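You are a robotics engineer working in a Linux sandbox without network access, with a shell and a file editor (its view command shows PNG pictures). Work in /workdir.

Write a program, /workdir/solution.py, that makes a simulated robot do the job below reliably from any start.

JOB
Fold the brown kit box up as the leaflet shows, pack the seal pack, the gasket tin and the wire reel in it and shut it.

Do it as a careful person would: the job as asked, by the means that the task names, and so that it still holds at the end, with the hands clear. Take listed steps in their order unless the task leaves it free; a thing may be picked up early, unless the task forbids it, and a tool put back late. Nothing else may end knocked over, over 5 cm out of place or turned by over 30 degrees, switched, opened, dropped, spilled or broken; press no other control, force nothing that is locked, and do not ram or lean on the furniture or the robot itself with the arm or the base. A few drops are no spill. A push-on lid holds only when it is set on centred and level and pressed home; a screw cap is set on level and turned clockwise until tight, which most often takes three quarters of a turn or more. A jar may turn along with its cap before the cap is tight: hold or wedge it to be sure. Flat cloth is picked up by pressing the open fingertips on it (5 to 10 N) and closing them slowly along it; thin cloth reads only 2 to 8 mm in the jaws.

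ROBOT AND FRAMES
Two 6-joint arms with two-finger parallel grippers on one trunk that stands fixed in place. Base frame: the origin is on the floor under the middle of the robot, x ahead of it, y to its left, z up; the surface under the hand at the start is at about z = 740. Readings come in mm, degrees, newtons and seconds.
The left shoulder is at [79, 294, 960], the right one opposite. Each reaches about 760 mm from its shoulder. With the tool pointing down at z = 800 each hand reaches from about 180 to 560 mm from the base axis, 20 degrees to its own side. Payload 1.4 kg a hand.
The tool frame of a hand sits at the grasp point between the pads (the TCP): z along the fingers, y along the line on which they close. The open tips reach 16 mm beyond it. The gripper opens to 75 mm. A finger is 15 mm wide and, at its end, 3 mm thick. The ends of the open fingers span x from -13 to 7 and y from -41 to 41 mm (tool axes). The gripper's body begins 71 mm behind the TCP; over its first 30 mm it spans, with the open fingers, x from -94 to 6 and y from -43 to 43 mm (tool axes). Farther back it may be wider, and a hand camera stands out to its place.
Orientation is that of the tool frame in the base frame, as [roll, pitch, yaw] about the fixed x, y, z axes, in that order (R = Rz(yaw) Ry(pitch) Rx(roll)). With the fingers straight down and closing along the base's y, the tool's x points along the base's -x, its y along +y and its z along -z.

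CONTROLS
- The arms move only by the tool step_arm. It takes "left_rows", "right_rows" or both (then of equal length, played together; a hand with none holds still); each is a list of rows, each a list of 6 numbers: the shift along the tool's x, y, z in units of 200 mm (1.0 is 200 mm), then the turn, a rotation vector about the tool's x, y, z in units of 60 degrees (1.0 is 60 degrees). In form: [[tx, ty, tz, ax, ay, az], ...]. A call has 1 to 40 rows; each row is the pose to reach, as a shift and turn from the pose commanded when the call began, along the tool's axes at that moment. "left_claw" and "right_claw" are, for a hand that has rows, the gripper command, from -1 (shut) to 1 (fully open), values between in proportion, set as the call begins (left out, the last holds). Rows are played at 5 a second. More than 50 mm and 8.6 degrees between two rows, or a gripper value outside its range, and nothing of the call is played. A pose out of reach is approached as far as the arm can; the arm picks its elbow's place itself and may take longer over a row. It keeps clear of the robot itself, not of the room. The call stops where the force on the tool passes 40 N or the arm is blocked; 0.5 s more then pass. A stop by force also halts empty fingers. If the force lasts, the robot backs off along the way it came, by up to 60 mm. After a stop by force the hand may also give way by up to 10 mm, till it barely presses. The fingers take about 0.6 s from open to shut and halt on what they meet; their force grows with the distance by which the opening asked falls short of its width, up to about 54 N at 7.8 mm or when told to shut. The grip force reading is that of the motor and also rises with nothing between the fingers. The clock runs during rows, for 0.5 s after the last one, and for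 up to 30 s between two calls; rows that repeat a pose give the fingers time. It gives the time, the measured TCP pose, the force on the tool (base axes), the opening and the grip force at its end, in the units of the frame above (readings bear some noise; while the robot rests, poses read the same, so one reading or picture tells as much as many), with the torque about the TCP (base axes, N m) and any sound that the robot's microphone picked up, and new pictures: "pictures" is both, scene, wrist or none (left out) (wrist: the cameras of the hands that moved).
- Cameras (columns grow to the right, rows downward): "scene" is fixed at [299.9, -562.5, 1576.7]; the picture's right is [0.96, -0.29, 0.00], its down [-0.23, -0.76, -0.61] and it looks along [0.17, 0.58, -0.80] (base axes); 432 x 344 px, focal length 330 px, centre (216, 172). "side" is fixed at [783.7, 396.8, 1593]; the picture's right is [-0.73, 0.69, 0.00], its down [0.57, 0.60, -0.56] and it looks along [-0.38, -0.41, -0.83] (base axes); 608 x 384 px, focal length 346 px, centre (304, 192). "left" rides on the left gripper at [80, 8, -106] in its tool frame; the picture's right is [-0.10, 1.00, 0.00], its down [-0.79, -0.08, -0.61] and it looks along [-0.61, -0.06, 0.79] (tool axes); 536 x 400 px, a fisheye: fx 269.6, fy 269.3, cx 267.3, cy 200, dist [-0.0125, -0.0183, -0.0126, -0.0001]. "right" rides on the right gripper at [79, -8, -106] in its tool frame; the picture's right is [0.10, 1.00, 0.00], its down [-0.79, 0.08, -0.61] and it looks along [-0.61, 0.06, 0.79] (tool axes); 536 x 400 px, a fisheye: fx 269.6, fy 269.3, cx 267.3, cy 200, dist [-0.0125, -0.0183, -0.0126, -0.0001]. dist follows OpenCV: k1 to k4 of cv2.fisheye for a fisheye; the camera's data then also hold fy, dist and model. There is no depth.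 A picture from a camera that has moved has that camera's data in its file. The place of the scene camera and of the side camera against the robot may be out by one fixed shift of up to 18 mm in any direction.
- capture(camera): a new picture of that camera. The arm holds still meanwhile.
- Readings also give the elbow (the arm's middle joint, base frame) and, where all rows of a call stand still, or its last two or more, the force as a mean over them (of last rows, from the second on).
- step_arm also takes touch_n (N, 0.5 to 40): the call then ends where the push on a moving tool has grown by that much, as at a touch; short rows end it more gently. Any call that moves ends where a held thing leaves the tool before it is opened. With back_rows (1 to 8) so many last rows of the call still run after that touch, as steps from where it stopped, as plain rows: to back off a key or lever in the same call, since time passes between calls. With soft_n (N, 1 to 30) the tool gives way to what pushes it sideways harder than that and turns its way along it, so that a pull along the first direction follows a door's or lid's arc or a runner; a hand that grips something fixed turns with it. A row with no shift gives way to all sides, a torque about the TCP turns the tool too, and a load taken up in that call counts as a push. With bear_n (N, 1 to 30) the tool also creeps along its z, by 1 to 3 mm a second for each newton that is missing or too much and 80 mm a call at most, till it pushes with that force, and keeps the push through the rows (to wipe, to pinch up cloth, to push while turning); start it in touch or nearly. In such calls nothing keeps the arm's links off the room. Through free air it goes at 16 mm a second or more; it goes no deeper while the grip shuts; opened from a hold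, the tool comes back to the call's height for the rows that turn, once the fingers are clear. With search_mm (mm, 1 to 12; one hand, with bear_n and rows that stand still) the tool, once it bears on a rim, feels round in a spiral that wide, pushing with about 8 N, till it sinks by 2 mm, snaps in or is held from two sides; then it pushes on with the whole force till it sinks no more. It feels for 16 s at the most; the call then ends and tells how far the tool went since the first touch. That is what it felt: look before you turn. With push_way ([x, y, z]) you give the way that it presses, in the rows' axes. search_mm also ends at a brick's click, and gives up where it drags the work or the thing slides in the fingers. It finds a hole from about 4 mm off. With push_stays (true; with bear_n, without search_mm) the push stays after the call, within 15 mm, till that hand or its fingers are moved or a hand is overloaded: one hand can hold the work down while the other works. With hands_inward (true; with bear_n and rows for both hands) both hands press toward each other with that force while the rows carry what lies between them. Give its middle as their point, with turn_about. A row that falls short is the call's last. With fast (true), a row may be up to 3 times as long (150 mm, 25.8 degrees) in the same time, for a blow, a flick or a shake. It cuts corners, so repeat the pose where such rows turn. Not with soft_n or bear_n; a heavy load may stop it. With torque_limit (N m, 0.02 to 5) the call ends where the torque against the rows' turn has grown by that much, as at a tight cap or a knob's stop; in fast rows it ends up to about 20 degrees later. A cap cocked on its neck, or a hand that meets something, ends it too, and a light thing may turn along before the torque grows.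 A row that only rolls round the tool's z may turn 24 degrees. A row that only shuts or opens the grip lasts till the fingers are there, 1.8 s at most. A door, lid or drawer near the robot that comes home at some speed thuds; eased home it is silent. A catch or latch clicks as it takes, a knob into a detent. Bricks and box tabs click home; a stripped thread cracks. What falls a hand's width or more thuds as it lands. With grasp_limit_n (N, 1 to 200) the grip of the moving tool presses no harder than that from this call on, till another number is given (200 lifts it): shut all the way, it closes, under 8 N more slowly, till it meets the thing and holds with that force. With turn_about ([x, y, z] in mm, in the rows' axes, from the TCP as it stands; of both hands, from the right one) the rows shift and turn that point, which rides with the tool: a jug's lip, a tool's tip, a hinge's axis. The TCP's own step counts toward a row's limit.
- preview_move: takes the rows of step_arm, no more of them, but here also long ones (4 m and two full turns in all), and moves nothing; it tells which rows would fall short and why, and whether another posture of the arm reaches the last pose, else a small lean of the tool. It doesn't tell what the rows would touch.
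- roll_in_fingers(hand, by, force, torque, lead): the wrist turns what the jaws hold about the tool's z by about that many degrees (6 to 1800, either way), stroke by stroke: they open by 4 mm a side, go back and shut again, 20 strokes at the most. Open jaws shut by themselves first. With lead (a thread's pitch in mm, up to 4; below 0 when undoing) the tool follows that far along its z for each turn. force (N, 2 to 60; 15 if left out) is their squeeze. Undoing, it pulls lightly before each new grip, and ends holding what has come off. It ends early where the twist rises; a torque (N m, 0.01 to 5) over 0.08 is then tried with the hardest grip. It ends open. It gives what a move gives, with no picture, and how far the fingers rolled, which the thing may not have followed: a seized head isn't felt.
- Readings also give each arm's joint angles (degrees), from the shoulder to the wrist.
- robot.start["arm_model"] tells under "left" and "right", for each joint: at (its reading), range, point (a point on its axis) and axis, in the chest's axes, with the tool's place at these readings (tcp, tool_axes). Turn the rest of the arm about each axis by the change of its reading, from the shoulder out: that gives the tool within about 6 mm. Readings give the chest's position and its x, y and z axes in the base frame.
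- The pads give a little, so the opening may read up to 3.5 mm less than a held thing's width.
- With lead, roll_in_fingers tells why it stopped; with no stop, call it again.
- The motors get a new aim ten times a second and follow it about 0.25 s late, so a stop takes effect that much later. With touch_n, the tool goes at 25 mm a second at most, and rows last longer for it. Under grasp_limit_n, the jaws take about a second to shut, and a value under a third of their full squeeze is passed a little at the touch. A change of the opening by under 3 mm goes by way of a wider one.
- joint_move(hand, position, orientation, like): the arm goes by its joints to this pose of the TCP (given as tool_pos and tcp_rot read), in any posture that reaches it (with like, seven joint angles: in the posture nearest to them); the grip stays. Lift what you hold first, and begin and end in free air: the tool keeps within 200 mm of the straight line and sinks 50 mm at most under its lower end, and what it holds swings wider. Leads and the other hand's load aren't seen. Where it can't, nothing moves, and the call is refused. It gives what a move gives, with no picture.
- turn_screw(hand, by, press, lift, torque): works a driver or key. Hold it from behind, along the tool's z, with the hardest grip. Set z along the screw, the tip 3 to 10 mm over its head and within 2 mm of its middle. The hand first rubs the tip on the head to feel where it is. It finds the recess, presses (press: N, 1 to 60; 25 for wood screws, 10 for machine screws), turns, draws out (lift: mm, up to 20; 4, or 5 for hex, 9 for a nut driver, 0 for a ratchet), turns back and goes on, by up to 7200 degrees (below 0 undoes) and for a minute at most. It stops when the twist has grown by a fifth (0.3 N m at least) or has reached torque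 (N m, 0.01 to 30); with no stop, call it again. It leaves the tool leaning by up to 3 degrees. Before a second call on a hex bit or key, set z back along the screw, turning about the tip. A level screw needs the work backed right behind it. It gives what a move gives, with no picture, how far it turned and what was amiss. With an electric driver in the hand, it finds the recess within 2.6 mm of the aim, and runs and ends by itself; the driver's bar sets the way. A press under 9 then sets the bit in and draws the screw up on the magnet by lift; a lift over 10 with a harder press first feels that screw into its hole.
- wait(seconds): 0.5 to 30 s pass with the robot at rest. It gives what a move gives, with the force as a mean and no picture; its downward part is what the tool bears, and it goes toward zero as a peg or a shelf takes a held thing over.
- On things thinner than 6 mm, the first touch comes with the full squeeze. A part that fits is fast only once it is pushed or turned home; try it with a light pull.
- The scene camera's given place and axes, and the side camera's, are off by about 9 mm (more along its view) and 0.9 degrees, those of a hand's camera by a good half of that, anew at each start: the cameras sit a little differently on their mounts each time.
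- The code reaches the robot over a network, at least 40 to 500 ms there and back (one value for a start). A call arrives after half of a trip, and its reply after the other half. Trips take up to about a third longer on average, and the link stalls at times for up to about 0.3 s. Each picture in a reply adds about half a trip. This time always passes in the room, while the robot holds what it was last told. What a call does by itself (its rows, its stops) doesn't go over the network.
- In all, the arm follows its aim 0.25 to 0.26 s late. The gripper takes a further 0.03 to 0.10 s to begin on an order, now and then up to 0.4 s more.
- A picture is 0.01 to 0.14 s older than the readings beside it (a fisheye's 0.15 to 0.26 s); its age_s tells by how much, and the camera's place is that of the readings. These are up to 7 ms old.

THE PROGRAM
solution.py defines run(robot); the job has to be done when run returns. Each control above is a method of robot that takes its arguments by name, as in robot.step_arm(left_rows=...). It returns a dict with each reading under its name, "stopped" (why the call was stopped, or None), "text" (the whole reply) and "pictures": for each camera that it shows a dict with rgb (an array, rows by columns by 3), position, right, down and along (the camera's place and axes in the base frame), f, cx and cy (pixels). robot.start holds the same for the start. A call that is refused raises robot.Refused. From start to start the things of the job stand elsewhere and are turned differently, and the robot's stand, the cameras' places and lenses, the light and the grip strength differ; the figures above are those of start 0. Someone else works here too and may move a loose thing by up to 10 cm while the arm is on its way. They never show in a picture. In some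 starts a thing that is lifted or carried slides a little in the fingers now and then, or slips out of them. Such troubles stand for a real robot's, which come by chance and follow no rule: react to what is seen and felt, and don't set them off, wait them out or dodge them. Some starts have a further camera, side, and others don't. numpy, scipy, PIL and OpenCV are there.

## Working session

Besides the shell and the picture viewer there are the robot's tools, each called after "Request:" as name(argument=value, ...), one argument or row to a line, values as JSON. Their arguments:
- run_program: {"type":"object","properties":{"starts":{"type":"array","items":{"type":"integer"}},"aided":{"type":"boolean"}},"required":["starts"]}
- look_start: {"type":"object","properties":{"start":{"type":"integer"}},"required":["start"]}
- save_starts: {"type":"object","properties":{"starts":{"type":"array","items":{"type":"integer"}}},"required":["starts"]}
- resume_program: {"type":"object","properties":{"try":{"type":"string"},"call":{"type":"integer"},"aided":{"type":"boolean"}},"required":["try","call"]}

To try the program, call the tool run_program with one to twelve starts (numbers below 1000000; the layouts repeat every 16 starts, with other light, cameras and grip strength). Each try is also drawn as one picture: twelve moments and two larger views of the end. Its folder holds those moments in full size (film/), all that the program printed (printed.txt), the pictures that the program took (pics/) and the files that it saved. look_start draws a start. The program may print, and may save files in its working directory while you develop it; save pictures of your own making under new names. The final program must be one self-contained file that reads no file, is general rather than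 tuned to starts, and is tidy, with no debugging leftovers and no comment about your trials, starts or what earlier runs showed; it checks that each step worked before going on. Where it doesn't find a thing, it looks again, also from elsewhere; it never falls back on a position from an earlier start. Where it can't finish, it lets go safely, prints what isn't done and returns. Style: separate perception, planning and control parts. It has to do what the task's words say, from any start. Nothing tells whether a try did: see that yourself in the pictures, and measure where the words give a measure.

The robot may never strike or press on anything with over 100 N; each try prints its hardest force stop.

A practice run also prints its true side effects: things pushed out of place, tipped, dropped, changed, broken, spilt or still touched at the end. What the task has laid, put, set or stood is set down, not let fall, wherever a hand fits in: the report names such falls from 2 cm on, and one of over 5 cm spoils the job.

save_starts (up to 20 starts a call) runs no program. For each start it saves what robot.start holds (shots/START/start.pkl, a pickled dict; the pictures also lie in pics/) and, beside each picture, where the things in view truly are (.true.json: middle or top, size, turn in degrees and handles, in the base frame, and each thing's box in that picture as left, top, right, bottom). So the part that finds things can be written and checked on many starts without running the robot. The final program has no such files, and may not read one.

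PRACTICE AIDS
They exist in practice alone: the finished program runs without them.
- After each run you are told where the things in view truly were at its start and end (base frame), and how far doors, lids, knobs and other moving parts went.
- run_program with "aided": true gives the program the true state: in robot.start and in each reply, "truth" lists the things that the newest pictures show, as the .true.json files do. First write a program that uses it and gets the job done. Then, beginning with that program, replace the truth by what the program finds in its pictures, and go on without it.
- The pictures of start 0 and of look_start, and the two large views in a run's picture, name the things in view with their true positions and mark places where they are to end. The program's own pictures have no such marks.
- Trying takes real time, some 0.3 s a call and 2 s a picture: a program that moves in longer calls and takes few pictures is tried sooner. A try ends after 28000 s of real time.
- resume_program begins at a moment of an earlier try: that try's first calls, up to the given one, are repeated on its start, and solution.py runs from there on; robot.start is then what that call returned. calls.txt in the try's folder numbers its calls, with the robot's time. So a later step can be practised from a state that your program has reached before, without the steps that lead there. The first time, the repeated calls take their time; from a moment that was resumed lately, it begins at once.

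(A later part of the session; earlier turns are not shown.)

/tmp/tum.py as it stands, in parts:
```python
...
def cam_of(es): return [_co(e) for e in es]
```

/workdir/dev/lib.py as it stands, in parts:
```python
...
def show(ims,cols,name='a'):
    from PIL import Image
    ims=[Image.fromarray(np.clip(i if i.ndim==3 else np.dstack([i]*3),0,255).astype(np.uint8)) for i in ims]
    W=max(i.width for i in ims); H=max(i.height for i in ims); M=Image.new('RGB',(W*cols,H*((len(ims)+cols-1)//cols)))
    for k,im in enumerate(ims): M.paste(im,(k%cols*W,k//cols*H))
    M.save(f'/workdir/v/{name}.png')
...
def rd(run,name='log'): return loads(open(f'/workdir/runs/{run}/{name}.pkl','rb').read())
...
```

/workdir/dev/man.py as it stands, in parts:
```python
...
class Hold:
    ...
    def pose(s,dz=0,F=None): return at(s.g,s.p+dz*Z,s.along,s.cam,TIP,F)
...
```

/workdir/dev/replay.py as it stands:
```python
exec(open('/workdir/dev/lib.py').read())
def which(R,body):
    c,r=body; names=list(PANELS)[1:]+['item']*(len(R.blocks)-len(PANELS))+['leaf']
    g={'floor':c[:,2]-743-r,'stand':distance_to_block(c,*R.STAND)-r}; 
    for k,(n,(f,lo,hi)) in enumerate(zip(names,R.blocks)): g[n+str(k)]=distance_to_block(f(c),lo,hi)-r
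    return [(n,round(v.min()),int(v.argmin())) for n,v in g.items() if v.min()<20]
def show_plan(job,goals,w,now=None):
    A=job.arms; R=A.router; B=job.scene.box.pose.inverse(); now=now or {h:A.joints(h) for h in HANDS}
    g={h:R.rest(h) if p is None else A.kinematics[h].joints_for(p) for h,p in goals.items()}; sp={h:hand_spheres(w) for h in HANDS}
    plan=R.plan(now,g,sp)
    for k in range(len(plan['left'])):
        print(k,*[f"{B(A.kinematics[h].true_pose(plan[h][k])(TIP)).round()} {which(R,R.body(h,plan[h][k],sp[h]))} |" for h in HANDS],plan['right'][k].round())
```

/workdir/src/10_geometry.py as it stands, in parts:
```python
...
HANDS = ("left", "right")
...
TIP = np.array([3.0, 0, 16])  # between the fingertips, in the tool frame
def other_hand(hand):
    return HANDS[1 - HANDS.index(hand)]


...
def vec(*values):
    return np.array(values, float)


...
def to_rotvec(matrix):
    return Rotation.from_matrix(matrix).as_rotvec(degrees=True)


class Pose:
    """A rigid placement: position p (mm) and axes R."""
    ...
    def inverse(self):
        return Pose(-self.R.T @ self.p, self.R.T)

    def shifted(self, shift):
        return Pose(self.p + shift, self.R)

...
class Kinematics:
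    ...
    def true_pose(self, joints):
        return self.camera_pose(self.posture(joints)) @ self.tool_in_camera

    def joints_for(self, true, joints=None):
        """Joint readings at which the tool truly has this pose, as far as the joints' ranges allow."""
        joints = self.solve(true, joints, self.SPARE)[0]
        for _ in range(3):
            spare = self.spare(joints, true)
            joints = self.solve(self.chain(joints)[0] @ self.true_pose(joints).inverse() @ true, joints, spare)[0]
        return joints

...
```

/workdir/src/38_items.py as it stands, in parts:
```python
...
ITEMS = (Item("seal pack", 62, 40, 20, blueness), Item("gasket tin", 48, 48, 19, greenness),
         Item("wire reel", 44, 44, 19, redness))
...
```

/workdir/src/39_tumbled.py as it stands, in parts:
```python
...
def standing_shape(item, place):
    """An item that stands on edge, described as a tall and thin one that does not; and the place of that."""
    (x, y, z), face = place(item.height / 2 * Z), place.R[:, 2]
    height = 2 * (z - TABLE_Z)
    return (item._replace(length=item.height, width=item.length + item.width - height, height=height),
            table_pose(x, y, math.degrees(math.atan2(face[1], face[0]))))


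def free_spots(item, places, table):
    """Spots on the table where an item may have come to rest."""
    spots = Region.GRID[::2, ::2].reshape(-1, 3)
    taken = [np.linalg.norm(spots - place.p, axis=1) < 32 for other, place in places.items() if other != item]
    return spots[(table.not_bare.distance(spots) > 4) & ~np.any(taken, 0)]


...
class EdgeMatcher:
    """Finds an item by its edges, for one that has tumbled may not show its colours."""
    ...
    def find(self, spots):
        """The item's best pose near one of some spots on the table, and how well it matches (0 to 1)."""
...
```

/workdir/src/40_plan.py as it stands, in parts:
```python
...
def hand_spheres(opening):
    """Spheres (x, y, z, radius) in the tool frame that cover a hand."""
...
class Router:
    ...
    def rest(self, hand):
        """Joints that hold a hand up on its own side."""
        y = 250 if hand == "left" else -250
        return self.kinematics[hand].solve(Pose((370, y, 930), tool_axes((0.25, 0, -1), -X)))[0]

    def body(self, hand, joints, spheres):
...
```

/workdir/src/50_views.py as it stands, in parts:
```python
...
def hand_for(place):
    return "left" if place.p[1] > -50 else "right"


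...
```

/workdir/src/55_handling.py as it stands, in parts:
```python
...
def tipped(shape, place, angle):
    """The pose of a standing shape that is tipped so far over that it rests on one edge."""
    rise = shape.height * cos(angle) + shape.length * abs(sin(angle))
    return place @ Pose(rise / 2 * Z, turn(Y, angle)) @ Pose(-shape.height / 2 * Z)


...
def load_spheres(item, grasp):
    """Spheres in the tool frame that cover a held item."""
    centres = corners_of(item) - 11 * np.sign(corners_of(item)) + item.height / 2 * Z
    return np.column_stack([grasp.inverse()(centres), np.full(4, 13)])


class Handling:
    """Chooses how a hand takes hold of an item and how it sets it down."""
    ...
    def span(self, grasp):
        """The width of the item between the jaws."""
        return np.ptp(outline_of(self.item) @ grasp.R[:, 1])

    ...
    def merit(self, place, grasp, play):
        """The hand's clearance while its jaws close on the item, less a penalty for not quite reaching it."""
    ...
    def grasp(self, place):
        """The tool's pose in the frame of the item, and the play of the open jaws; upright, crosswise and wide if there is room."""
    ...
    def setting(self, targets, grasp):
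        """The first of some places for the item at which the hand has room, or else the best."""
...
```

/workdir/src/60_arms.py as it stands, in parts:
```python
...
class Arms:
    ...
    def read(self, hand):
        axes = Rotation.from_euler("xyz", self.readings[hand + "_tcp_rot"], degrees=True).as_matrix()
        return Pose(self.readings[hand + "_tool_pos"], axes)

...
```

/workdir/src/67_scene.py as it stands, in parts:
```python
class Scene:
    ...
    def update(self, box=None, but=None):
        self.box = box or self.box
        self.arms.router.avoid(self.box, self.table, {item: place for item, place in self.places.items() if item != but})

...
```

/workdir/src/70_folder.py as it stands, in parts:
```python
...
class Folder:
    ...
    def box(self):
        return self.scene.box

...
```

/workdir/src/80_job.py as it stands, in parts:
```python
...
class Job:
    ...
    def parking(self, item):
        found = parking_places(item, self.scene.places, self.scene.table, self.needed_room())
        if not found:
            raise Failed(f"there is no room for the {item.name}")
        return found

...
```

View /workdir/runs/078_start83/film.png

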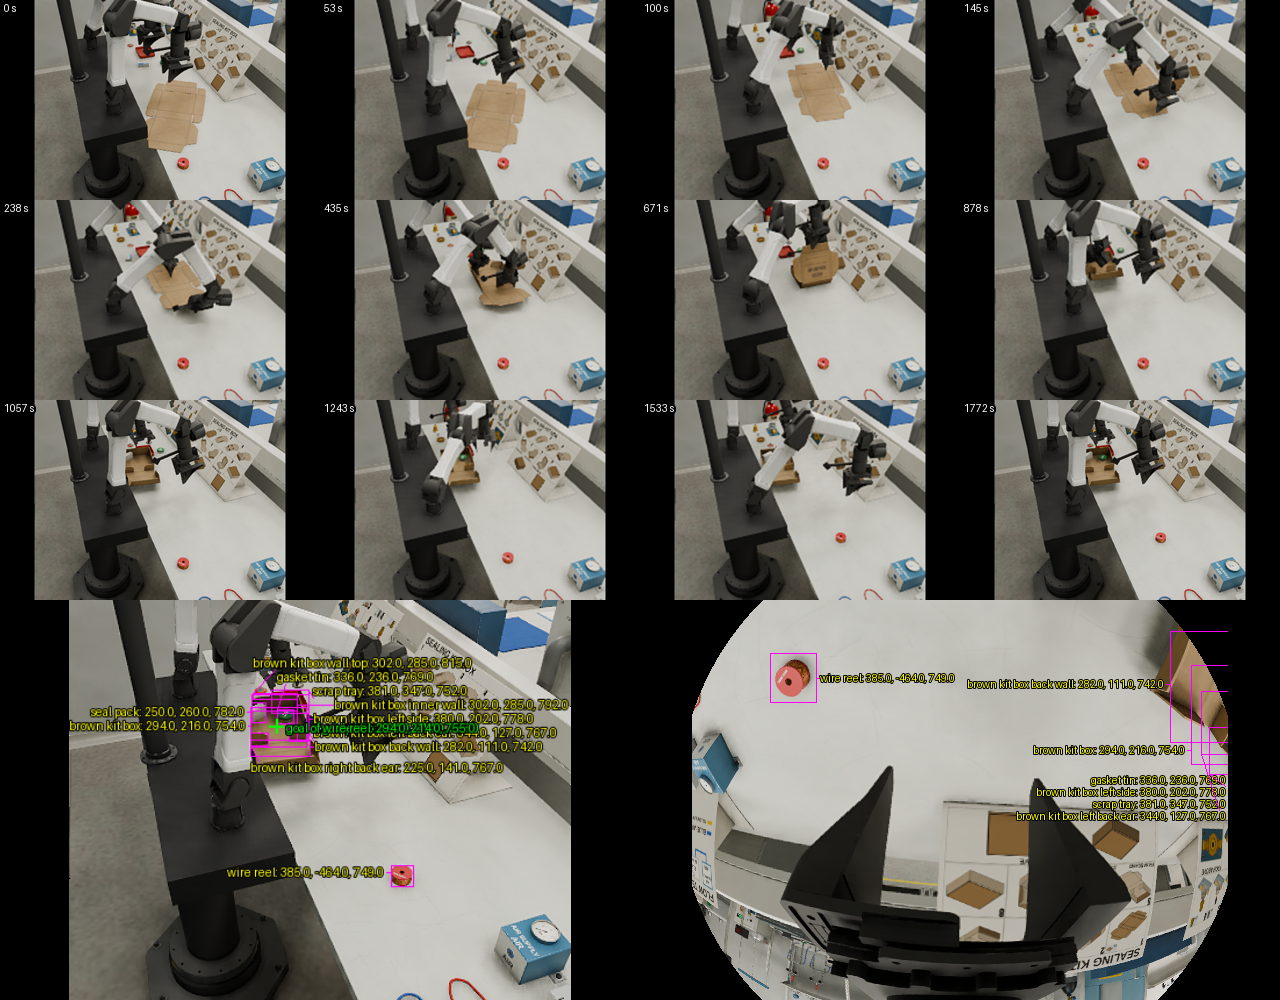

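```bash
cd /workdir && cat src/39_tumbled.py; ls runs/078_start83/*.pkl; grep -n "def drag" -A22 src/70_folder.py; grep -n "class Pin" -A30 src/52_folds.py; sed -n 383,400p runs/078_start83/calls.txt | cut -c1-200
```

```text
LIES = np.eye(3), turn(X, 90), turn(Y, 90)  # flat, on a side or the rim, on an end


def is_standing(place):
    return place.R[2, 2] < 0.5


def standing_shape(item, place):
    """An item that stands on edge, described as a tall and thin one that does not; and the place of that."""
    (x, y, z), face = place(item.height / 2 * Z), place.R[:, 2]
    height = 2 * (z - TABLE_Z)
    return (item._replace(length=item.height, width=item.length + item.width - height, height=height),
            table_pose(x, y, math.degrees(math.atan2(face[1], face[0]))))


def free_spots(item, places, table):
    """Spots on the table where an item may have come to rest."""
    spots = Region.GRID[::2, ::2].reshape(-1, 3)
    taken = [np.linalg.norm(spots - place.p, axis=1) < 32 for other, place in places.items() if other != item]
    return spots[(table.not_bare.distance(spots) > 4) & ~np.any(taken, 0)]


def item_edges(item):
    """Points on an item's edges about its middle, the edges' directions, and the normals of the faces that meet there."""
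    corners, up, samples = outline_of(item), item.height / 2 * Z, []
    for a, b, c in zip(corners, np.roll(corners, -1, 0), np.roll(corners, -2, 0)):
        face, following = unit(np.cross(b - a, Z)), unit(np.cross(c - b, Z))
        for start, end, other in ((a + up, b + up, Z), (a - up, b - up, -Z), (b - up, b + up, following)):
            points = np.linspace(start, end, 1 + 2 * round(np.linalg.norm(end - start) / 8))[1::2]
            samples += [(point, unit(end - start), face, other) for point in points]
    return np.moveaxis(samples, 1, 0)


class EdgeMatcher:
    """Finds an item by its edges, for one that has tumbled may not show its colours."""

    def __init__(self, cameras, item):
        self.item, self.edges, self.views = item, item_edges(item), []
        for camera in cameras:
            coloured = cv2.dilate(item.hue(*np.moveaxis(camera.tints, -1, 0)) * camera.clear, np.ones((19, 19), np.uint8))
            foreign = cv2.blur(np.maximum(camera.card, 1 - camera.clear) * (1 - coloured), (15, 15))
            self.views.append((camera, foreign, cv2.blur(np.linalg.norm(camera.edges, axis=-1), (81, 81))))

    def support(self, camera, middles, attitude):
        """How well the picture bears out the visible edges. Those that run the same way as most others count less."""
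        points, tangents, faces, others = self.edges @ attitude.T
        points = middles[:, None] + points
        first, second = (((camera.pose.p - points) * normals).sum(-1) > 0 for normals in (faces, others))
        pixels = camera.project(points)
        steps = (camera.project(points + tangents) - pixels) @ (1, 1j)
        ways = np.exp(2j * np.angle(steps))
        agreement = (sample(camera.edges, pixels) @ (1, 1j) / ways).real
        weights = np.abs(steps) * ((first ^ second) + 0.5 * (first & second & ((faces * others).sum(-1) < 0.5)))
        weights *= 1 - 0.6 * np.cos(np.angle((weights * agreement * ways).sum(1, keepdims=True) / ways))
        return (weights * agreement).sum(1) / (weights.sum(1) + 2)

    def scores(self, middles, attitudes):
        total, count = np.zeros((len(attitudes), len(middles))), 0
        for camera, foreign, busy in self.views:
            shown, doubt = camera.shows(middles), camera.from_above(foreign, middles)
            likely = shown & (doubt < 0.8) & (camera.from_above(busy, middles) > 0.05)
            total[:, likely] += [self.support(camera, middles[likely], attitude) for attitude in attitudes] - 0.5 * doubt[likely]
            count += shown
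        return total / np.maximum(count, min(1.4, len(self.views)))

    def confirms(self, place):
        """Whether the item is within a few millimetres of this pose."""
        shifts = [vec(x, y, 0) for x in range(-6, 7) for y in range(-6, 7)]
        return self.scores(place(self.item.height / 2 * Z) + shifts, [place.R]).max() > 0.35

    def find(self, spots):
        """The item's best pose near one of some spots on the table, and how well it matches (0 to 1)."""
        if not len(spots):
            return None, 0
        found = []
        for lie in LIES[:2] if is_round(self.item) else LIES:
            middles, yaws = spots + (self.edges[0] @ lie[2]).max() * Z, range(0, 180, 15)
            for kept, cell in ((12, 1.2), (1, 0.5), (1, 0)):
                scores = self.scores(middles, [turn(Z, yaw) @ lie for yaw in yaws])
                best, yaw = middles[np.argsort(-scores.max(0))[:kept]], yaws[scores.max(1).argmax()]
                middles = np.array([middle + cell * vec(i, j, 0) for middle in best for i in range(-2, 3) for j in range(-2, 3)])
                yaws = range(0, 180, 5) if kept > 1 else range(yaw - 4, yaw + 5, 2)
            found.append((Pose(best[0], turn(Z, yaw) @ lie) @ Pose(-self.item.height / 2 * Z), scores.max()))
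        return max(found, key=lambda option: option[1])
runs/078_start83/at_125.pkl
runs/078_start83/at_144.pkl
runs/078_start83/at_169.pkl
runs/078_start83/at_183.pkl
runs/078_start83/at_197.pkl
runs/078_start83/at_213.pkl
runs/078_start83/at_229.pkl
runs/078_start83/at_243.pkl
runs/078_start83/at_261.pkl
runs/078_start83/at_293.pkl
runs/078_start83/at_307.pkl
runs/078_start83/at_323.pkl
runs/078_start83/at_339.pkl
runs/078_start83/at_355.pkl
runs/078_start83/at_367.pkl
runs/078_start83/at_381.pkl
runs/078_start83/at_473.pkl
runs/078_start83/at_508.pkl
runs/078_start83/at_533.pkl
runs/078_start83/at_54.pkl
runs/078_start83/at_558.pkl
runs/078_start83/at_583.pkl
runs/078_start83/at_608.pkl
runs/078_start83/at_633.pkl
runs/078_start83/at_64.pkl
runs/078_start83/at_656.pkl
runs/078_start83/at_681.pkl
runs/078_start83/at_93.pkl
runs/078_start83/ins.pkl
runs/078_start83/log.pkl
runs/078_start83/state_0.pkl
runs/078_start83/state_1.pkl
runs/078_start83/state_10.pkl
runs/078_start83/state_11.pkl
runs/078_start83/state_12.pkl
runs/078_start83/state_2.pkl
runs/078_start83/state_3.pkl
runs/078_start83/state_4.pkl
runs/078_start83/state_5.pkl
runs/078_start83/state_6.pkl
runs/078_start83/state_7.pkl
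runs/078_start83/state_8.pkl
runs/078_start83/state_9.pkl
53:    def drag(self, goal):
54-        """Slides the box over the table under two fingertips."""
55-        pins, start = drag_pins(self.box), self.box.pose
56-        self.arms.travel({pin.hand: pin.over(start, 25) for pin in pins}, dict.fromkeys(HANDS, 0))
57-        self.arms.follow({pin.hand: [pin.over(start, 0), pin.pressing(start)] for pin in pins}, step=10, hold=1)
58-        aims = {pin: goal(start.inverse()(self.arms.tool(pin.hand)(TIP))) for pin in pins}
59-        frames = [start.towards(goal, share) for share in np.linspace(0, 1, 2 + int(np.dot(start.gap(goal), (1 / 40, 1 / 8))))]
60-        paths = {}
61-        for pin in pins:
62-            way = goal(pin.place) - start(pin.place)
63-            friction = 1.9 * way / max(np.linalg.norm(way), 8)
64-            paths[pin.hand] = [pin.pressing(frame, *(friction @ frame.R)[:2]) for frame in frames]
65-        for _ in range(4):
66-            self.arms.follow(paths, step=12, hold=1)
67-            lags = {pin.hand: (aim - self.arms.tool(pin.hand)(TIP)) * (1, 1, 0) for pin, aim in aims.items()}
68-            paths = {hand: [Push(path[-1].shifted(lags[hand].clip(-10, 10)), path[-1].force)] for hand, path in paths.items()}
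69-            if np.abs(list(lags.values())).max() < 3:
70-                break
71-        self.scene.update(self.box.changed({"x": goal.p[0], "y": goal.p[1], "yaw": 0}))
72-        self.arms.follow({pin.hand: self.lifting_off(pin) for pin in pins}, step=14)
73-
74-    def lift_lid(self, attempt):
75-        """Creases the lid, so that the flap stays off the table."""
3:class Pin:
4-    """Shut fingers that press a flat panel onto the table."""
5-
6-    def __init__(self, hand, u, v, along, camera_side=-X, force=18, floor=CARD):
7-        self.hand, self.other = hand, other_hand(hand)
8-        self.place, self.along, self.camera_side, self.force = vec(u, v, floor), along, camera_side, force
9-
10-    def over(self, frame, height):
11-        return hand_pose(frame, self.place + height * Z, self.along, self.camera_side)
12-
13-    def pressing(self, frame, along_u=0, along_v=0):
14-        return Push(self.over(frame, 0), frame.R @ (along_u, along_v, -self.force))
15-
16-
17-def drag_pins(box):
18-    """Two pins, far apart on the front wall and the back wall while these lie flat, and else on the base."""
19-    front = (120, (0.1, -0.4, -1), Y) if box["front wall"] < 4 else (24, (0.08, -0.27, -1), -X)
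20-    back = (-105, (0.1, 0.4, -1), -Y) if box["back wall"] < 4 and box["lid"] < 25 else (-42, (0.1, 0.37, -1), -X)
21-    return Pin("left", 0, *front, force=6), Pin("right", 0, *back, force=6)
22-
23-
24-def jaw(offset):
25-    """The tip of one finger, this far from the middle of the jaws."""
26-    return vec(3, offset, 16)
27-
28-
29-def astride(box, v, z, tilt, offset=0, force=None, lean=0.1, u=0):
30-    """Jaws that close along v, tilted to point towards the front, with one tip at v, z."""
31-    return hand_pose(box.pose, (u, v, z), (lean, sin(tilt), -cos(tilt)), -X, jaw(offset), force and (0, *force))
32-
33-
383 862.2 s capture
384 864.8 s step_arm
385 864.9 s capture
386 868.3 s step_arm
387 870.5 s step_arm
388 873.2 s step_arm
389 874.8 s step_arm
390 878.3 s step_arm
391 879.9 s step_arm
392 881.4 s step_arm
393 883.2 s step_arm
394 885.0 s step_arm
395 888.3 s step_arm
396 888.4 s capture
397 890.4 s step_arm
398 890.5 s capture
399 896.6 s step_arm
400 896.7 s capture
```

```bash
cd /workdir && cat dev/rig.py; grep -n "def pinned" -B2 -A28 src/70_folder.py; grep -n "def shut" -A70 src/70_folder.py
```

```text
import pickle, time, base64, io, sys, zlib
np.set_printoptions(precision=1, suppress=True, linewidth=170)
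TN={'right side':'near side','left side':'far side','right front ear':'near front ear','left front ear':'far front ear','right back ear':'near back ear','left back ear':'far back ear','front wall':'front wall','wall top':'wall top','inner wall':'inner wall','back wall':'back wall','lid':'lid','lid flap':'flap','right lid wing':'near wing','left lid wing':'far wing'}
AB=dict(zip(TN.values(),'nS fS nFE fFE nBE fBE FW WT IW BW LID FL nW fW'.split()))
def say(*a,**k):
    if DEV[0]:
        with open('dev.txt','a') as f: print(*a,file=f,**k)
    else: print(*a,**k)
DEV=[False]
class _P(pickle.Pickler):
    def persistent_id(s,o):
        if isinstance(o,Proxy): return 'ROBOT'
        return o.__name__ if isinstance(o,(type,type(vec))) and globals().get(o.__name__) is o and o.__module__==Pose.__module__ else None
class _U(pickle.Unpickler):
    def persistent_load(s,p): return s.robot if p=='ROBOT' else globals()[p]
def dumps(o): b=io.BytesIO(); _P(b).dump(o); return b.getvalue()
def loads(b,robot=None): u=_U(io.BytesIO(b)); u.robot=robot; return u.load()
Item.__module__=Shot.__module__=Sighting.__module__=Pose.__module__
class Proxy:
    """counts calls, keeps truth, prints odd reply lines"""
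    def __init__(s,robot,calls=0): s.robot=robot; s.start=robot.start; s.Refused=robot.Refused; s.calls=calls; s.truth={}; s.clock=0; s.note(robot.start)
    def note(s,rep):
        s.clock=rep.get('clock',s.clock)
        for t in rep.get('truth') or []: s.truth[t['name']]=dict(t,call=s.calls)
    def __getattr__(s,control):
        def call(**kw):
            rep=getattr(s.robot,control)(**kw); s.calls+=1; s.note(rep)
            if control!='capture':
                extra=[l[:110] for l in rep['text'].split('\n') if not l.startswith(('left_','right_','chest','clock','left joints','right joints','stops so far','hardest press'))]
                if extra: say('  #',s.calls,extra)
            return rep
        return call
    def box(s,since=0):
        b=s.truth.get('brown kit box')
        if not b: return {}
        v=dict(x=b['centre'][0],y=b['centre'][1],yaw=b['yaw']%360-180)
        v.update({n:s.truth['brown kit box '+k]['now'] for k,n in TN.items() if s.truth.get('brown kit box '+k,{'call':-1})['call']>=since})
        return v
LOG=[]
_shoot=Eyes.shoot
def shoot(s,hand):
    shot=_shoot(s,hand); r=s.arms.robot
    LOG.append(dict(call=r.calls,shot=shot,truth=dict(r.truth),box=r.box(),pose=s.arms.kinematics[hand].camera_pose(shot.posture),white=s.white[hand],tint=s.card_tint[hand],tool=s.arms.tool(hand))); return shot
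Eyes.shoot=shoot
_cal=calibrate
def calibrate(k,g):
    r=_cal(k,g); say('calib',[len(x) for x in g],'misfit %.2f'%r[2]); return r
def dump(): open('log.pkl','wb').write(dumps(LOG))
def xyy(b): return vec(b['x'],b['y'],b['yaw'])

INS=[]; FITS=[]
_ins=Scene.inspect; _fit=Fit.__init__
def fit_init(s,*a,**k): _fit(s,*a,**k); FITS.append(s)
Fit.__init__=fit_init
def inspect(s,expected=None,done=None):
    r=s.arms.robot; n=len(LOG); before=s.box; c=r.calls; FITS.clear()
    try: _ins(s,expected,done)
    finally:
        T=r.box(c); q=[f.quality for f in FITS if f.box is s.box]
        INS.append(dict(shots=list(range(n,len(LOG))),before=before,expected=expected or {},fixed=s.fixed,box=s.box,truth=r.box()))
        show=[k for k in Box.NAMES[3:] if k in (expected or {}) or k in T and abs(T[k]-s.box[k])>3.5]
        say(f'[{r.calls}] t{r.clock:.0f} n{len(LOG)-n} q%.2f'%(q[0] if q else -max(f.quality for f in FITS)),'at %.0f,%.0f,%.1f'%tuple(xyy(s.box)),
            'err %.1f,%.1f,%.1f'%tuple(xyy(s.box)-xyy(r.box())) if T else '',' '.join(f"{AB[k]}={s.box[k]:.0f}/{T.get(k,np.nan):.0f}" for k in show))
Scene.inspect=inspect
_loc=Scene.locate
def locate(s,item):
    n=len(LOG); c=_loc(s,item); t=s.arms.robot.truth.get(item.name)
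    say(f'[{s.arms.robot.calls}] n{len(LOG)-n}',item.name,s.places[item].p[:2],'true',t and vec(*t['centre'])); return c
Scene.locate=locate
_mi=Mishap.__init__
def mi(s,*a):
    _mi(s,*a); f=sys._getframe(1); ch=[]
    while f and len(ch)<4: ch.append(f'{f.f_code.co_name}:{f.f_lineno}'); f=f.f_back
    say('  MISHAP',a,ch)
Mishap.__init__=mi
def dump(): open('log.pkl','wb').write(dumps(LOG)); open('ins.pkl','wb').write(dumps(INS))
def dev_run(robot,last=99,hook=None):
    import traceback
    DEV[0]=True; r=Proxy(robot); k=0; t0=time.time()
    if 'STATE' in globals():
        job,k,r.calls,r.truth=loads(STATE,r)
        for o,d in DEFAULTS(job):
            for n,v in d.items(): vars(o).setdefault(n,v)
    else: job=Job(r)
    try:
        JOB[:]=job,k
        if hook: hook(job)
        for k,(name,step) in list(enumerate(job.steps()))[k:last+1]:
            JOB[:]=job,k; save(f'state_{k}'); say(f'== {k} {name} call {r.calls} real {time.time()-t0:.0f}'); step()
        else: k+=1; JOB[:]=job,k; save(f'state_{k}')
    except Exception as e:
        say(traceback.format_exc()[-900:] if not isinstance(e,Failed) else ('FAILED',e))
    say(f'== end {k} call {r.calls} clock {r.clock:.0f} real {time.time()-t0:.0f}'); print('reached',k); dump()
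_anchor=Arms.anchor
def anchor(s,h):
    g=s.read(h).gap(s.commanded[h]); _anchor(s,h); say('  anchor',h,vec(*g),vec(*s.read(h).gap(s.commanded[h])),h in s.adrift)
Arms.anchor=anchor
_travel=Arms.travel
def travel(s,goals,*a,**k):
    _travel(s,goals,*a,**k)
    for h in goals:
        g=s.read(h).gap(s.commanded[h])
        if g[0]>8 or g[1]>4: say('  GAP',s.robot.calls,h,vec(*g))
Arms.travel=travel
TR=[]; DIGITS=[0]
def trace(job,names,cam='scene',split=False):
    A=job.arms; r=A.robot; orig=A.follow; first=[]
    def snap(tag):
        c=r.calls; pic=r.capture(camera=cam)['pictures'][cam]['rgb']; T=r.box(c+1); TR.append(pic); B=job.scene.box.pose.inverse()
        if not first: first.append(xyy(r.box()))
        say(f'  T{len(TR)-1} [{c}] {tag}',' '.join(f"{AB[n]}{T[n]:.{DIGITS[0]}f}" for n in names if n in T),"d",xyy(r.box())-first[0],'z%.0f'%(r.truth['brown kit box']['centre'][2]-741),
            *([JOB[0].folder.on_lid()[1:].round()] if "lid" in names else []),*[f"{h[0].upper()} {B(A.tool(h)(TIP)).round()} w{A.opening(h):.0f} F{np.round(A.readings[h+'_contact_force'])}" for h in HANDS if B(A.tool(h)(TIP))[2]<160])
        open('trace.pkl','wb').write(dumps(TR))
    def follow(paths,openings=None,step=30,hold=0,**o):
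        n=max(len(p) for p in paths.values()); tag=sys._getframe(1).f_code.co_name
        if tag in ('travel','withdraw','pin','unpin'): return orig(paths,openings,step,hold,**o)
        for k in range(n if split and n else 1):
            try: orig({h:p[k:k+1] for h,p in paths.items()} if split else paths,openings,step,hold if not split or k>=n-1 else 0,**o)
            finally: snap(tag)
    A.follow=follow
_ins2=Scene.inspect
def inspect2(s,*a,**k):
    _ins2(s,*a,**k)
    if JOB: save(f'at_{s.arms.robot.calls}')
def save(name):
    A=JOB[0].arms; r=A.robot; f=vars(A).pop('follow',None); open(name+'.pkl','wb').write(dumps((*JOB,r.calls,r.truth)))
    if f: A.follow=f
Scene.inspect=inspect2; JOB=[]
def DEFAULTS(job): return []
def traced(method,names,cam='scene',split=False,times=1):
    f=getattr(Folder,method); n=[0]
    def g(s,*a):
        n[0]+=1
        if n[0]<=times: trace(JOB[0],names,cam,split)
        try: return f(s,*a)
        finally: vars(s.arms).pop('follow',None)
    setattr(Folder,method,g)
33-
34-    @contextmanager
35:    def pinned(self, pin, start, opening):
36-        self.pin(pin, start, opening)
37-        try:
38-            yield pin.other
39-        except Mishap:
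40-            self.arms.withdraw(pin.other)
41-        self.unpin(pin)
42-
43-    def pinch(self, hand, pose, opening=0):
44-        self.arms.insist(hand, pose, step=15)
45-        self.arms.insist(hand, pose, opening, hold=4)
46-        if self.arms.opening(hand) < 0.5 * opening + 1.1:
47-            raise Mishap("the pinch missed")
48-
49-    def release(self, hand, pose, opening=30, distance=50):
50-        self.arms.follow({hand: [pose]}, {hand: opening}, hold=1)
51-        self.arms.follow({hand: [backed_off(pose, distance)]})
52-
53-    def drag(self, goal):
54-        """Slides the box over the table under two fingertips."""
55-        pins, start = drag_pins(self.box), self.box.pose
56-        self.arms.travel({pin.hand: pin.over(start, 25) for pin in pins}, dict.fromkeys(HANDS, 0))
57-        self.arms.follow({pin.hand: [pin.over(start, 0), pin.pressing(start)] for pin in pins}, step=10, hold=1)
58-        aims = {pin: goal(start.inverse()(self.arms.tool(pin.hand)(TIP))) for pin in pins}
59-        frames = [start.towards(goal, share) for share in np.linspace(0, 1, 2 + int(np.dot(start.gap(goal), (1 / 40, 1 / 8))))]
60-        paths = {}
61-        for pin in pins:
62-            way = goal(pin.place) - start(pin.place)
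63-            friction = 1.9 * way / max(np.linalg.norm(way), 8)
265:    def shut(self, attempt):
266-        """The right hand stands the back wall up and lowers the lid; the left backs the box, then guides the flap in."""
267-        box, arms = self.box, self.arms
268-        backstop = Pin("left", 0, 87, (0.08, -0.55, -1), force=14, floor=0)
269-        arms.travel({"left": backstop.over(box.pose, 25).shifted(box.pose.R @ (12 * Y)),
270-                     "right": way_under_lid(box)[0]}, dict.fromkeys(HANDS, 0))
271-        arms.follow({"left": [backstop.over(box.pose, 8), backstop.over(box.pose, 0), backstop.pressing(box.pose)]}, step=6)
272-        self.stand_back_wall()
273-        self.lower_lid()
274-        origin = self.on_lid()[1] - 4
275-        arms.follow({"left": [backstop.over(box.pose, 0), backstop.over(box.pose, 10).shifted(box.pose.R @ (20 * Y)),
276-                              flap_guide(box, 125)]}, step=25, hold=1)
277-        self.tuck_flap(origin)
278-
279-    def stand_back_wall(self):
280-        """A finger lifts the lid close to its crease, so that the back wall follows. Then the other one takes the wall over."""
281-        box, arms, hand = self.box, self.arms, "right"
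282-        arms.follow({hand: way_under_lid(box)[1:]}, step=18)
283-        arms.follow({hand: [under_lid(box, -147, 32, (1, 0)), under_lid(box, -134, 52, (1.5, 1.2))]}, step=8)
284-        for opening, v, z, force in ((26, -120, 53, (1.7, 1)), (50, -101, 53, (2, 0.5)), (50, -72, 54, (4.5, -1)),
285-                                     (61, -70, 61, (4.5, -1.5)), (LID_OPENING, -68, 68, (4.5, -1.5))):
286-            arms.follow({hand: [under_lid(box, v, z, force)]}, {hand: opening}, step=8)
287-        _, v, z = box.pose.inverse()(arms.tool(hand)(jaw(-LID_OPENING / 2)))
288-        if v < -92 or z > 44:
289-            arms.wait(4)
290-            raise Mishap("the finger does not hold the back wall upright")
291-
292-    def on_lid(self):
293-        """Where the upper fingertip of the right hand is in the box frame."""
294-        return self.box.pose.inverse()(self.arms.tool("right")(jaw(LID_OPENING / 2)))
295-
296-    def lower_lid(self):
297-        """Lowers the lid until the wings are inside, and lets the creases set."""
298-        box, arms = self.box, self.arms
299-        arms.follow({"right": [lid_press(box, slope, (4, -press)) for slope, press in ((48, 1.5), (36, 2.5), (24, 3))]}, step=8, hold=2)
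300-        if self.on_lid()[2] > 86:
301-            raise Mishap("the lid does not come down")
302-        arms.wait(5)
303-        arms.follow({"right": [lid_press(box, 23, (1, -2))]}, step=8, hold=1)
304-
305-    def tuck_flap(self, origin):
306-        """The left hand folds the flap and holds it clear of the front wall until the right has pressed the lid down.
307-
308-        The box slides meanwhile; the right fingertip on the lid tells by how far, counted from its origin.
309-        """
310-        box, arms = self.box, self.arms
311-
312-        def guide(v, force):
313-            return flap_guide(box, v + np.clip(self.on_lid()[1] - origin, 0, 25), force)
314-
315-        for v, push in ((80, 2.5), (60, 3)):
316-            arms.follow({"left": [guide(v, (-push, 0))], "right": [lid_press(box, 22, (push - 0.5, -2.5))]}, step=6)
317-        for press, push in ((6, 3), (9, 3), (12, 3), (15, 3), (18, 2.4), (21, 1.8)):
318-            arms.follow({"left": [guide(61, (-push, 2))], "right": [lid_press(box, 14, (2.5, -press))]}, step=5, hold=1)
319-            if self.on_lid()[2] < 60:
320-                break
321-        else:
322-            raise Mishap("the flap does not go in")
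323-        arms.follow({"left": [guide(76, (0, 1)).shifted(5 * Z), guide(100, None).shifted(25 * Z)],
324-                     "right": [lid_press(box, 4, (1, -10))]}, step=12)
325-        arms.follow({"right": [lid_press(box, 0, (0, -9))]}, step=6, hold=3)
326-        arms.follow({"right": [lid_press(box, 0, (0, 0), v).shifted(z * Z) for v, z in ((-80, 0), (-86, 30), (-120, 90))]}, step=12)
```

```bash
cd /workdir && cat > /tmp/t2.py <<'E'
exec(open('/workdir/dev/replay.py').read())
job=rd('078_start83','at_381')[0]; S=job.scene; A=job.arms; box=S.box; L=rd('078_start83')
it=ITEMS[0]; cams=[cam_of(e) for e in L[64:66]]; show([c.rgb for c in cams]+[cam_of(e).rgb for e in L[66:68]],2)
spots=free_spots(it,S.places,S.table); place,m=EdgeMatcher(cams,it).find(spots[np.abs(spots-vec(399,71,740)).max(1)<130]); print(place(10*Z),m)
S.places[it]=place; shape,source=standing_shape(it,place); print(shape[:4],box.pose.inverse()(source.p),to_rotvec(source.R))
h=Handling(A.router,S.table,hand_for(place),shape); S.update(but=it); g,play=h.grasp(source); T=box.pose.inverse()@source@g
print(h.hand,play,h.span(g),h.merit(source,g,play),T.p,T.R)
targets=[tipped(shape,t@Pose(R=source.R),a) for t in job.parking(it) for a in (55,-55)]
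e=h.setting(targets,g); print('target',e.p,h.merit(e,g,12),(e@g).R)
k=A.kinematics[h.hand]; q0=k.joints_for((source@g).shifted(72*Z)); q1=k.joints_for((e@g).shifted(72*Z)); print(q0,q1)
R=A.router; sp={x:hand_spheres(62) for x in HANDS}; sp[h.hand]=np.vstack([sp[h.hand],load_spheres(shape,g)]); print(load_spheres(shape,g))
plan=R.plan({h.hand:q0,other_hand(h.hand):R.rest(other_hand(h.hand))},{h.hand:q1},sp)
for q in plan[h.hand]: print(box.pose.inverse()(k.true_pose(q)(TIP)).round(),which(R,R.body(h.hand,q,sp[h.hand])))
E
python3 /tmp/t2.py; grep -A3 TOPPLE runs/078_start83/dev.txt | head; ls runs/078_start83/film
```

```text
[414.   61.2 760. ] 0.5904713323419927
('seal pack', 20, np.float64(62.0), np.float64(40.0)) [-12.   55.2   0. ] [  0.   0. -90.]
left 24 62.0 7.999194625172248 [-12.   55.2  30.3] [[-0.1  1.   0. ]
 [ 1.   0.1  0. ]
 [ 0.   0.  -1. ]]
target [250.  286.4 748.2] 7.9993492376517 [[-0.   1.  -0. ]
 [ 0.6  0.   0.8]
 [ 0.8  0.  -0.6]]
[ 38.2  47.3  69.4  64.5  91.8 -52.9] [ 45.7  41.9 118.8  67.  126.3 -30.6]
[[  1.   20.   10.3  13. ]
 [ -1.   20.   10.3  13. ]
 [ -1.  -20.   10.3  13. ]
 [  1.  -20.   10.3  13. ]]
[-12.  58.  86.] []
[-28.  73.  78.] [('wall top1', 17, 59), ('inner wall2', 18, 60)]
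[-43.  89.  71.] [('front wall0', 12, 60), ('wall top1', 11, 60), ('inner wall2', 13, 61), ('near front ear7', 13, 60)]
[-58. 105.  66.] [('front wall0', 12, 61), ('wall top1', 12, 61), ('inner wall2', 16, 61), ('near side6', 17, 61), ('near front ear7', 15, 61)]
[-73. 121.  62.] []
[-88. 137.  60.] []
[-103.  153.   59.] []
[-117.  169.   60.] []
[-130.  185.   62.] [('front wall0', 14, 38), ('wall top1', 11, 38), ('inner wall2', 12, 38), ('near side6', 18, 38), ('near front ear7', 15, 38)]
[-143.  201.   66.] [('front wall0', 10, 38), ('wall top1', 9, 38), ('inner wall2', 11, 38), ('near side6', 11, 38), ('near front ear7', 12, 38)]
[-155.  217.   70.] [('front wall0', 17, 38), ('wall top1', 18, 38), ('near side6', 20, 38)]
[-167.  232.   76.] [('stand', 15, 21)]
[-178.  247.   83.] [('stand', 3, 21)]
[-188.  261.   91.] [('stand', -8, 21)]
  TOPPLE seal pack
  close 68 [240.6 283.4] -> [236.8 239.5 760. ] 0.30 standing true [250. 257. 782.] tilt 82
  close 76 [479. 312.] -> [446.7 360.  760. ] 0.21 standing true [250. 257. 782.] tilt 82
  close 78 [298.5 321.6] -> [294. 320. 750.] 0.25  true [250. 257. 782.] tilt 82
00_0s.png
01_53s.png
02_100s.png
03_145s.png
04_238s.png
05_435s.png
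06_671s.png
07_878s.png
08_1057s.png
09_1243s.png
10_1533s.png
11_1772s.png
```

View /workdir/v/a.png

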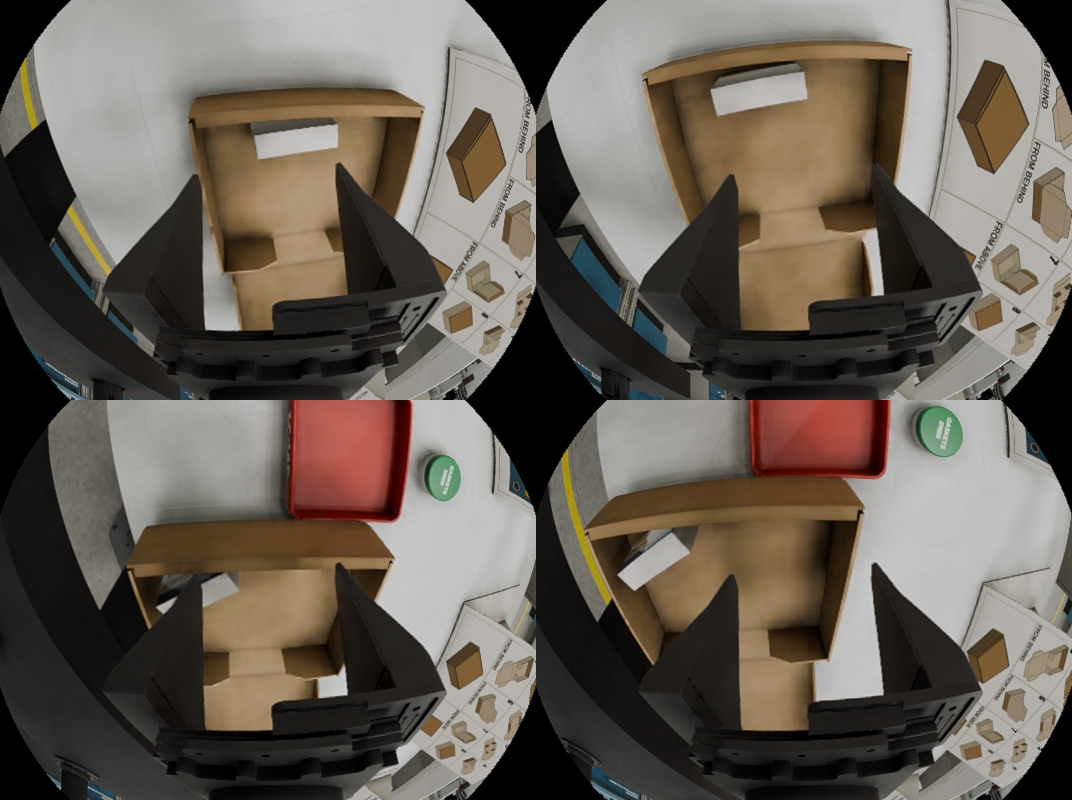

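```bash
cd /workdir && cat dev/dry3.py; echo ------; cat dev/dry2.py | head -70
```

```text
exec(open('/workdir/dev/dry2.py').read())
UNIT=(vec(425,-640,740),vec(700,-530,850))
_c=DryArms.check
def check(s,**m):
    c,r=s.router.body('right',s.q['right'],hand_spheres(s.w['right'])); return _c(s,unit=(distance_to_block(c,*UNIT)-r).min(),**m)
DryArms.check=check
_r=report
def report():
    _r()
    for k,d in STAT.items():
        if d['unit'][0]<45: print('   UNIT',k,'%.0f'%d['unit'][0],d['unit'][1:])
------
exec(open('/workdir/dev/dry.py').read())
def dry_from(run,state='state_3',kin=None):
    j=rd(run,state)[0]; i=int(run.split('start')[1])%16
    job=dry_job(i,0,0); A=job.arms; S=job.scene
    for h in HANDS:
        src=(rd(kin[h],state)[0] if kin else j).arms.kinematics[h]; K=A.kinematics[h]; K.errors,K.mount,K.tool_in_camera=src.errors,src.mount,src.tool_in_camera
    S.table=j.scene.table; S.places=j.scene.places; S.update(j.scene.box); A.clicks=0
    job.folder.press_tabs_=job.folder.press_tabs
    def pt(h): job.folder.press_tabs_(h); A.clicks=2
    job.folder.press_tabs=pt
    return job
def dry_all(job,ks=(3,4,5,6,7,8,9,10,13)):
    A=job.arms; S=job.scene; o=A.opening
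    for k in ks:
        A.opening=(lambda h: min(o(h),9) if A.w[h]<=40 else o(h)) if k==7 else o
        if k==4: job.drag_to=lambda g: S.update(S.box.changed(dict(x=g.p[0],y=g.p[1],yaw=0)))
        try: job.steps()[k][1]()
        except Failed as e: print('failed',k,e)
    report()
```

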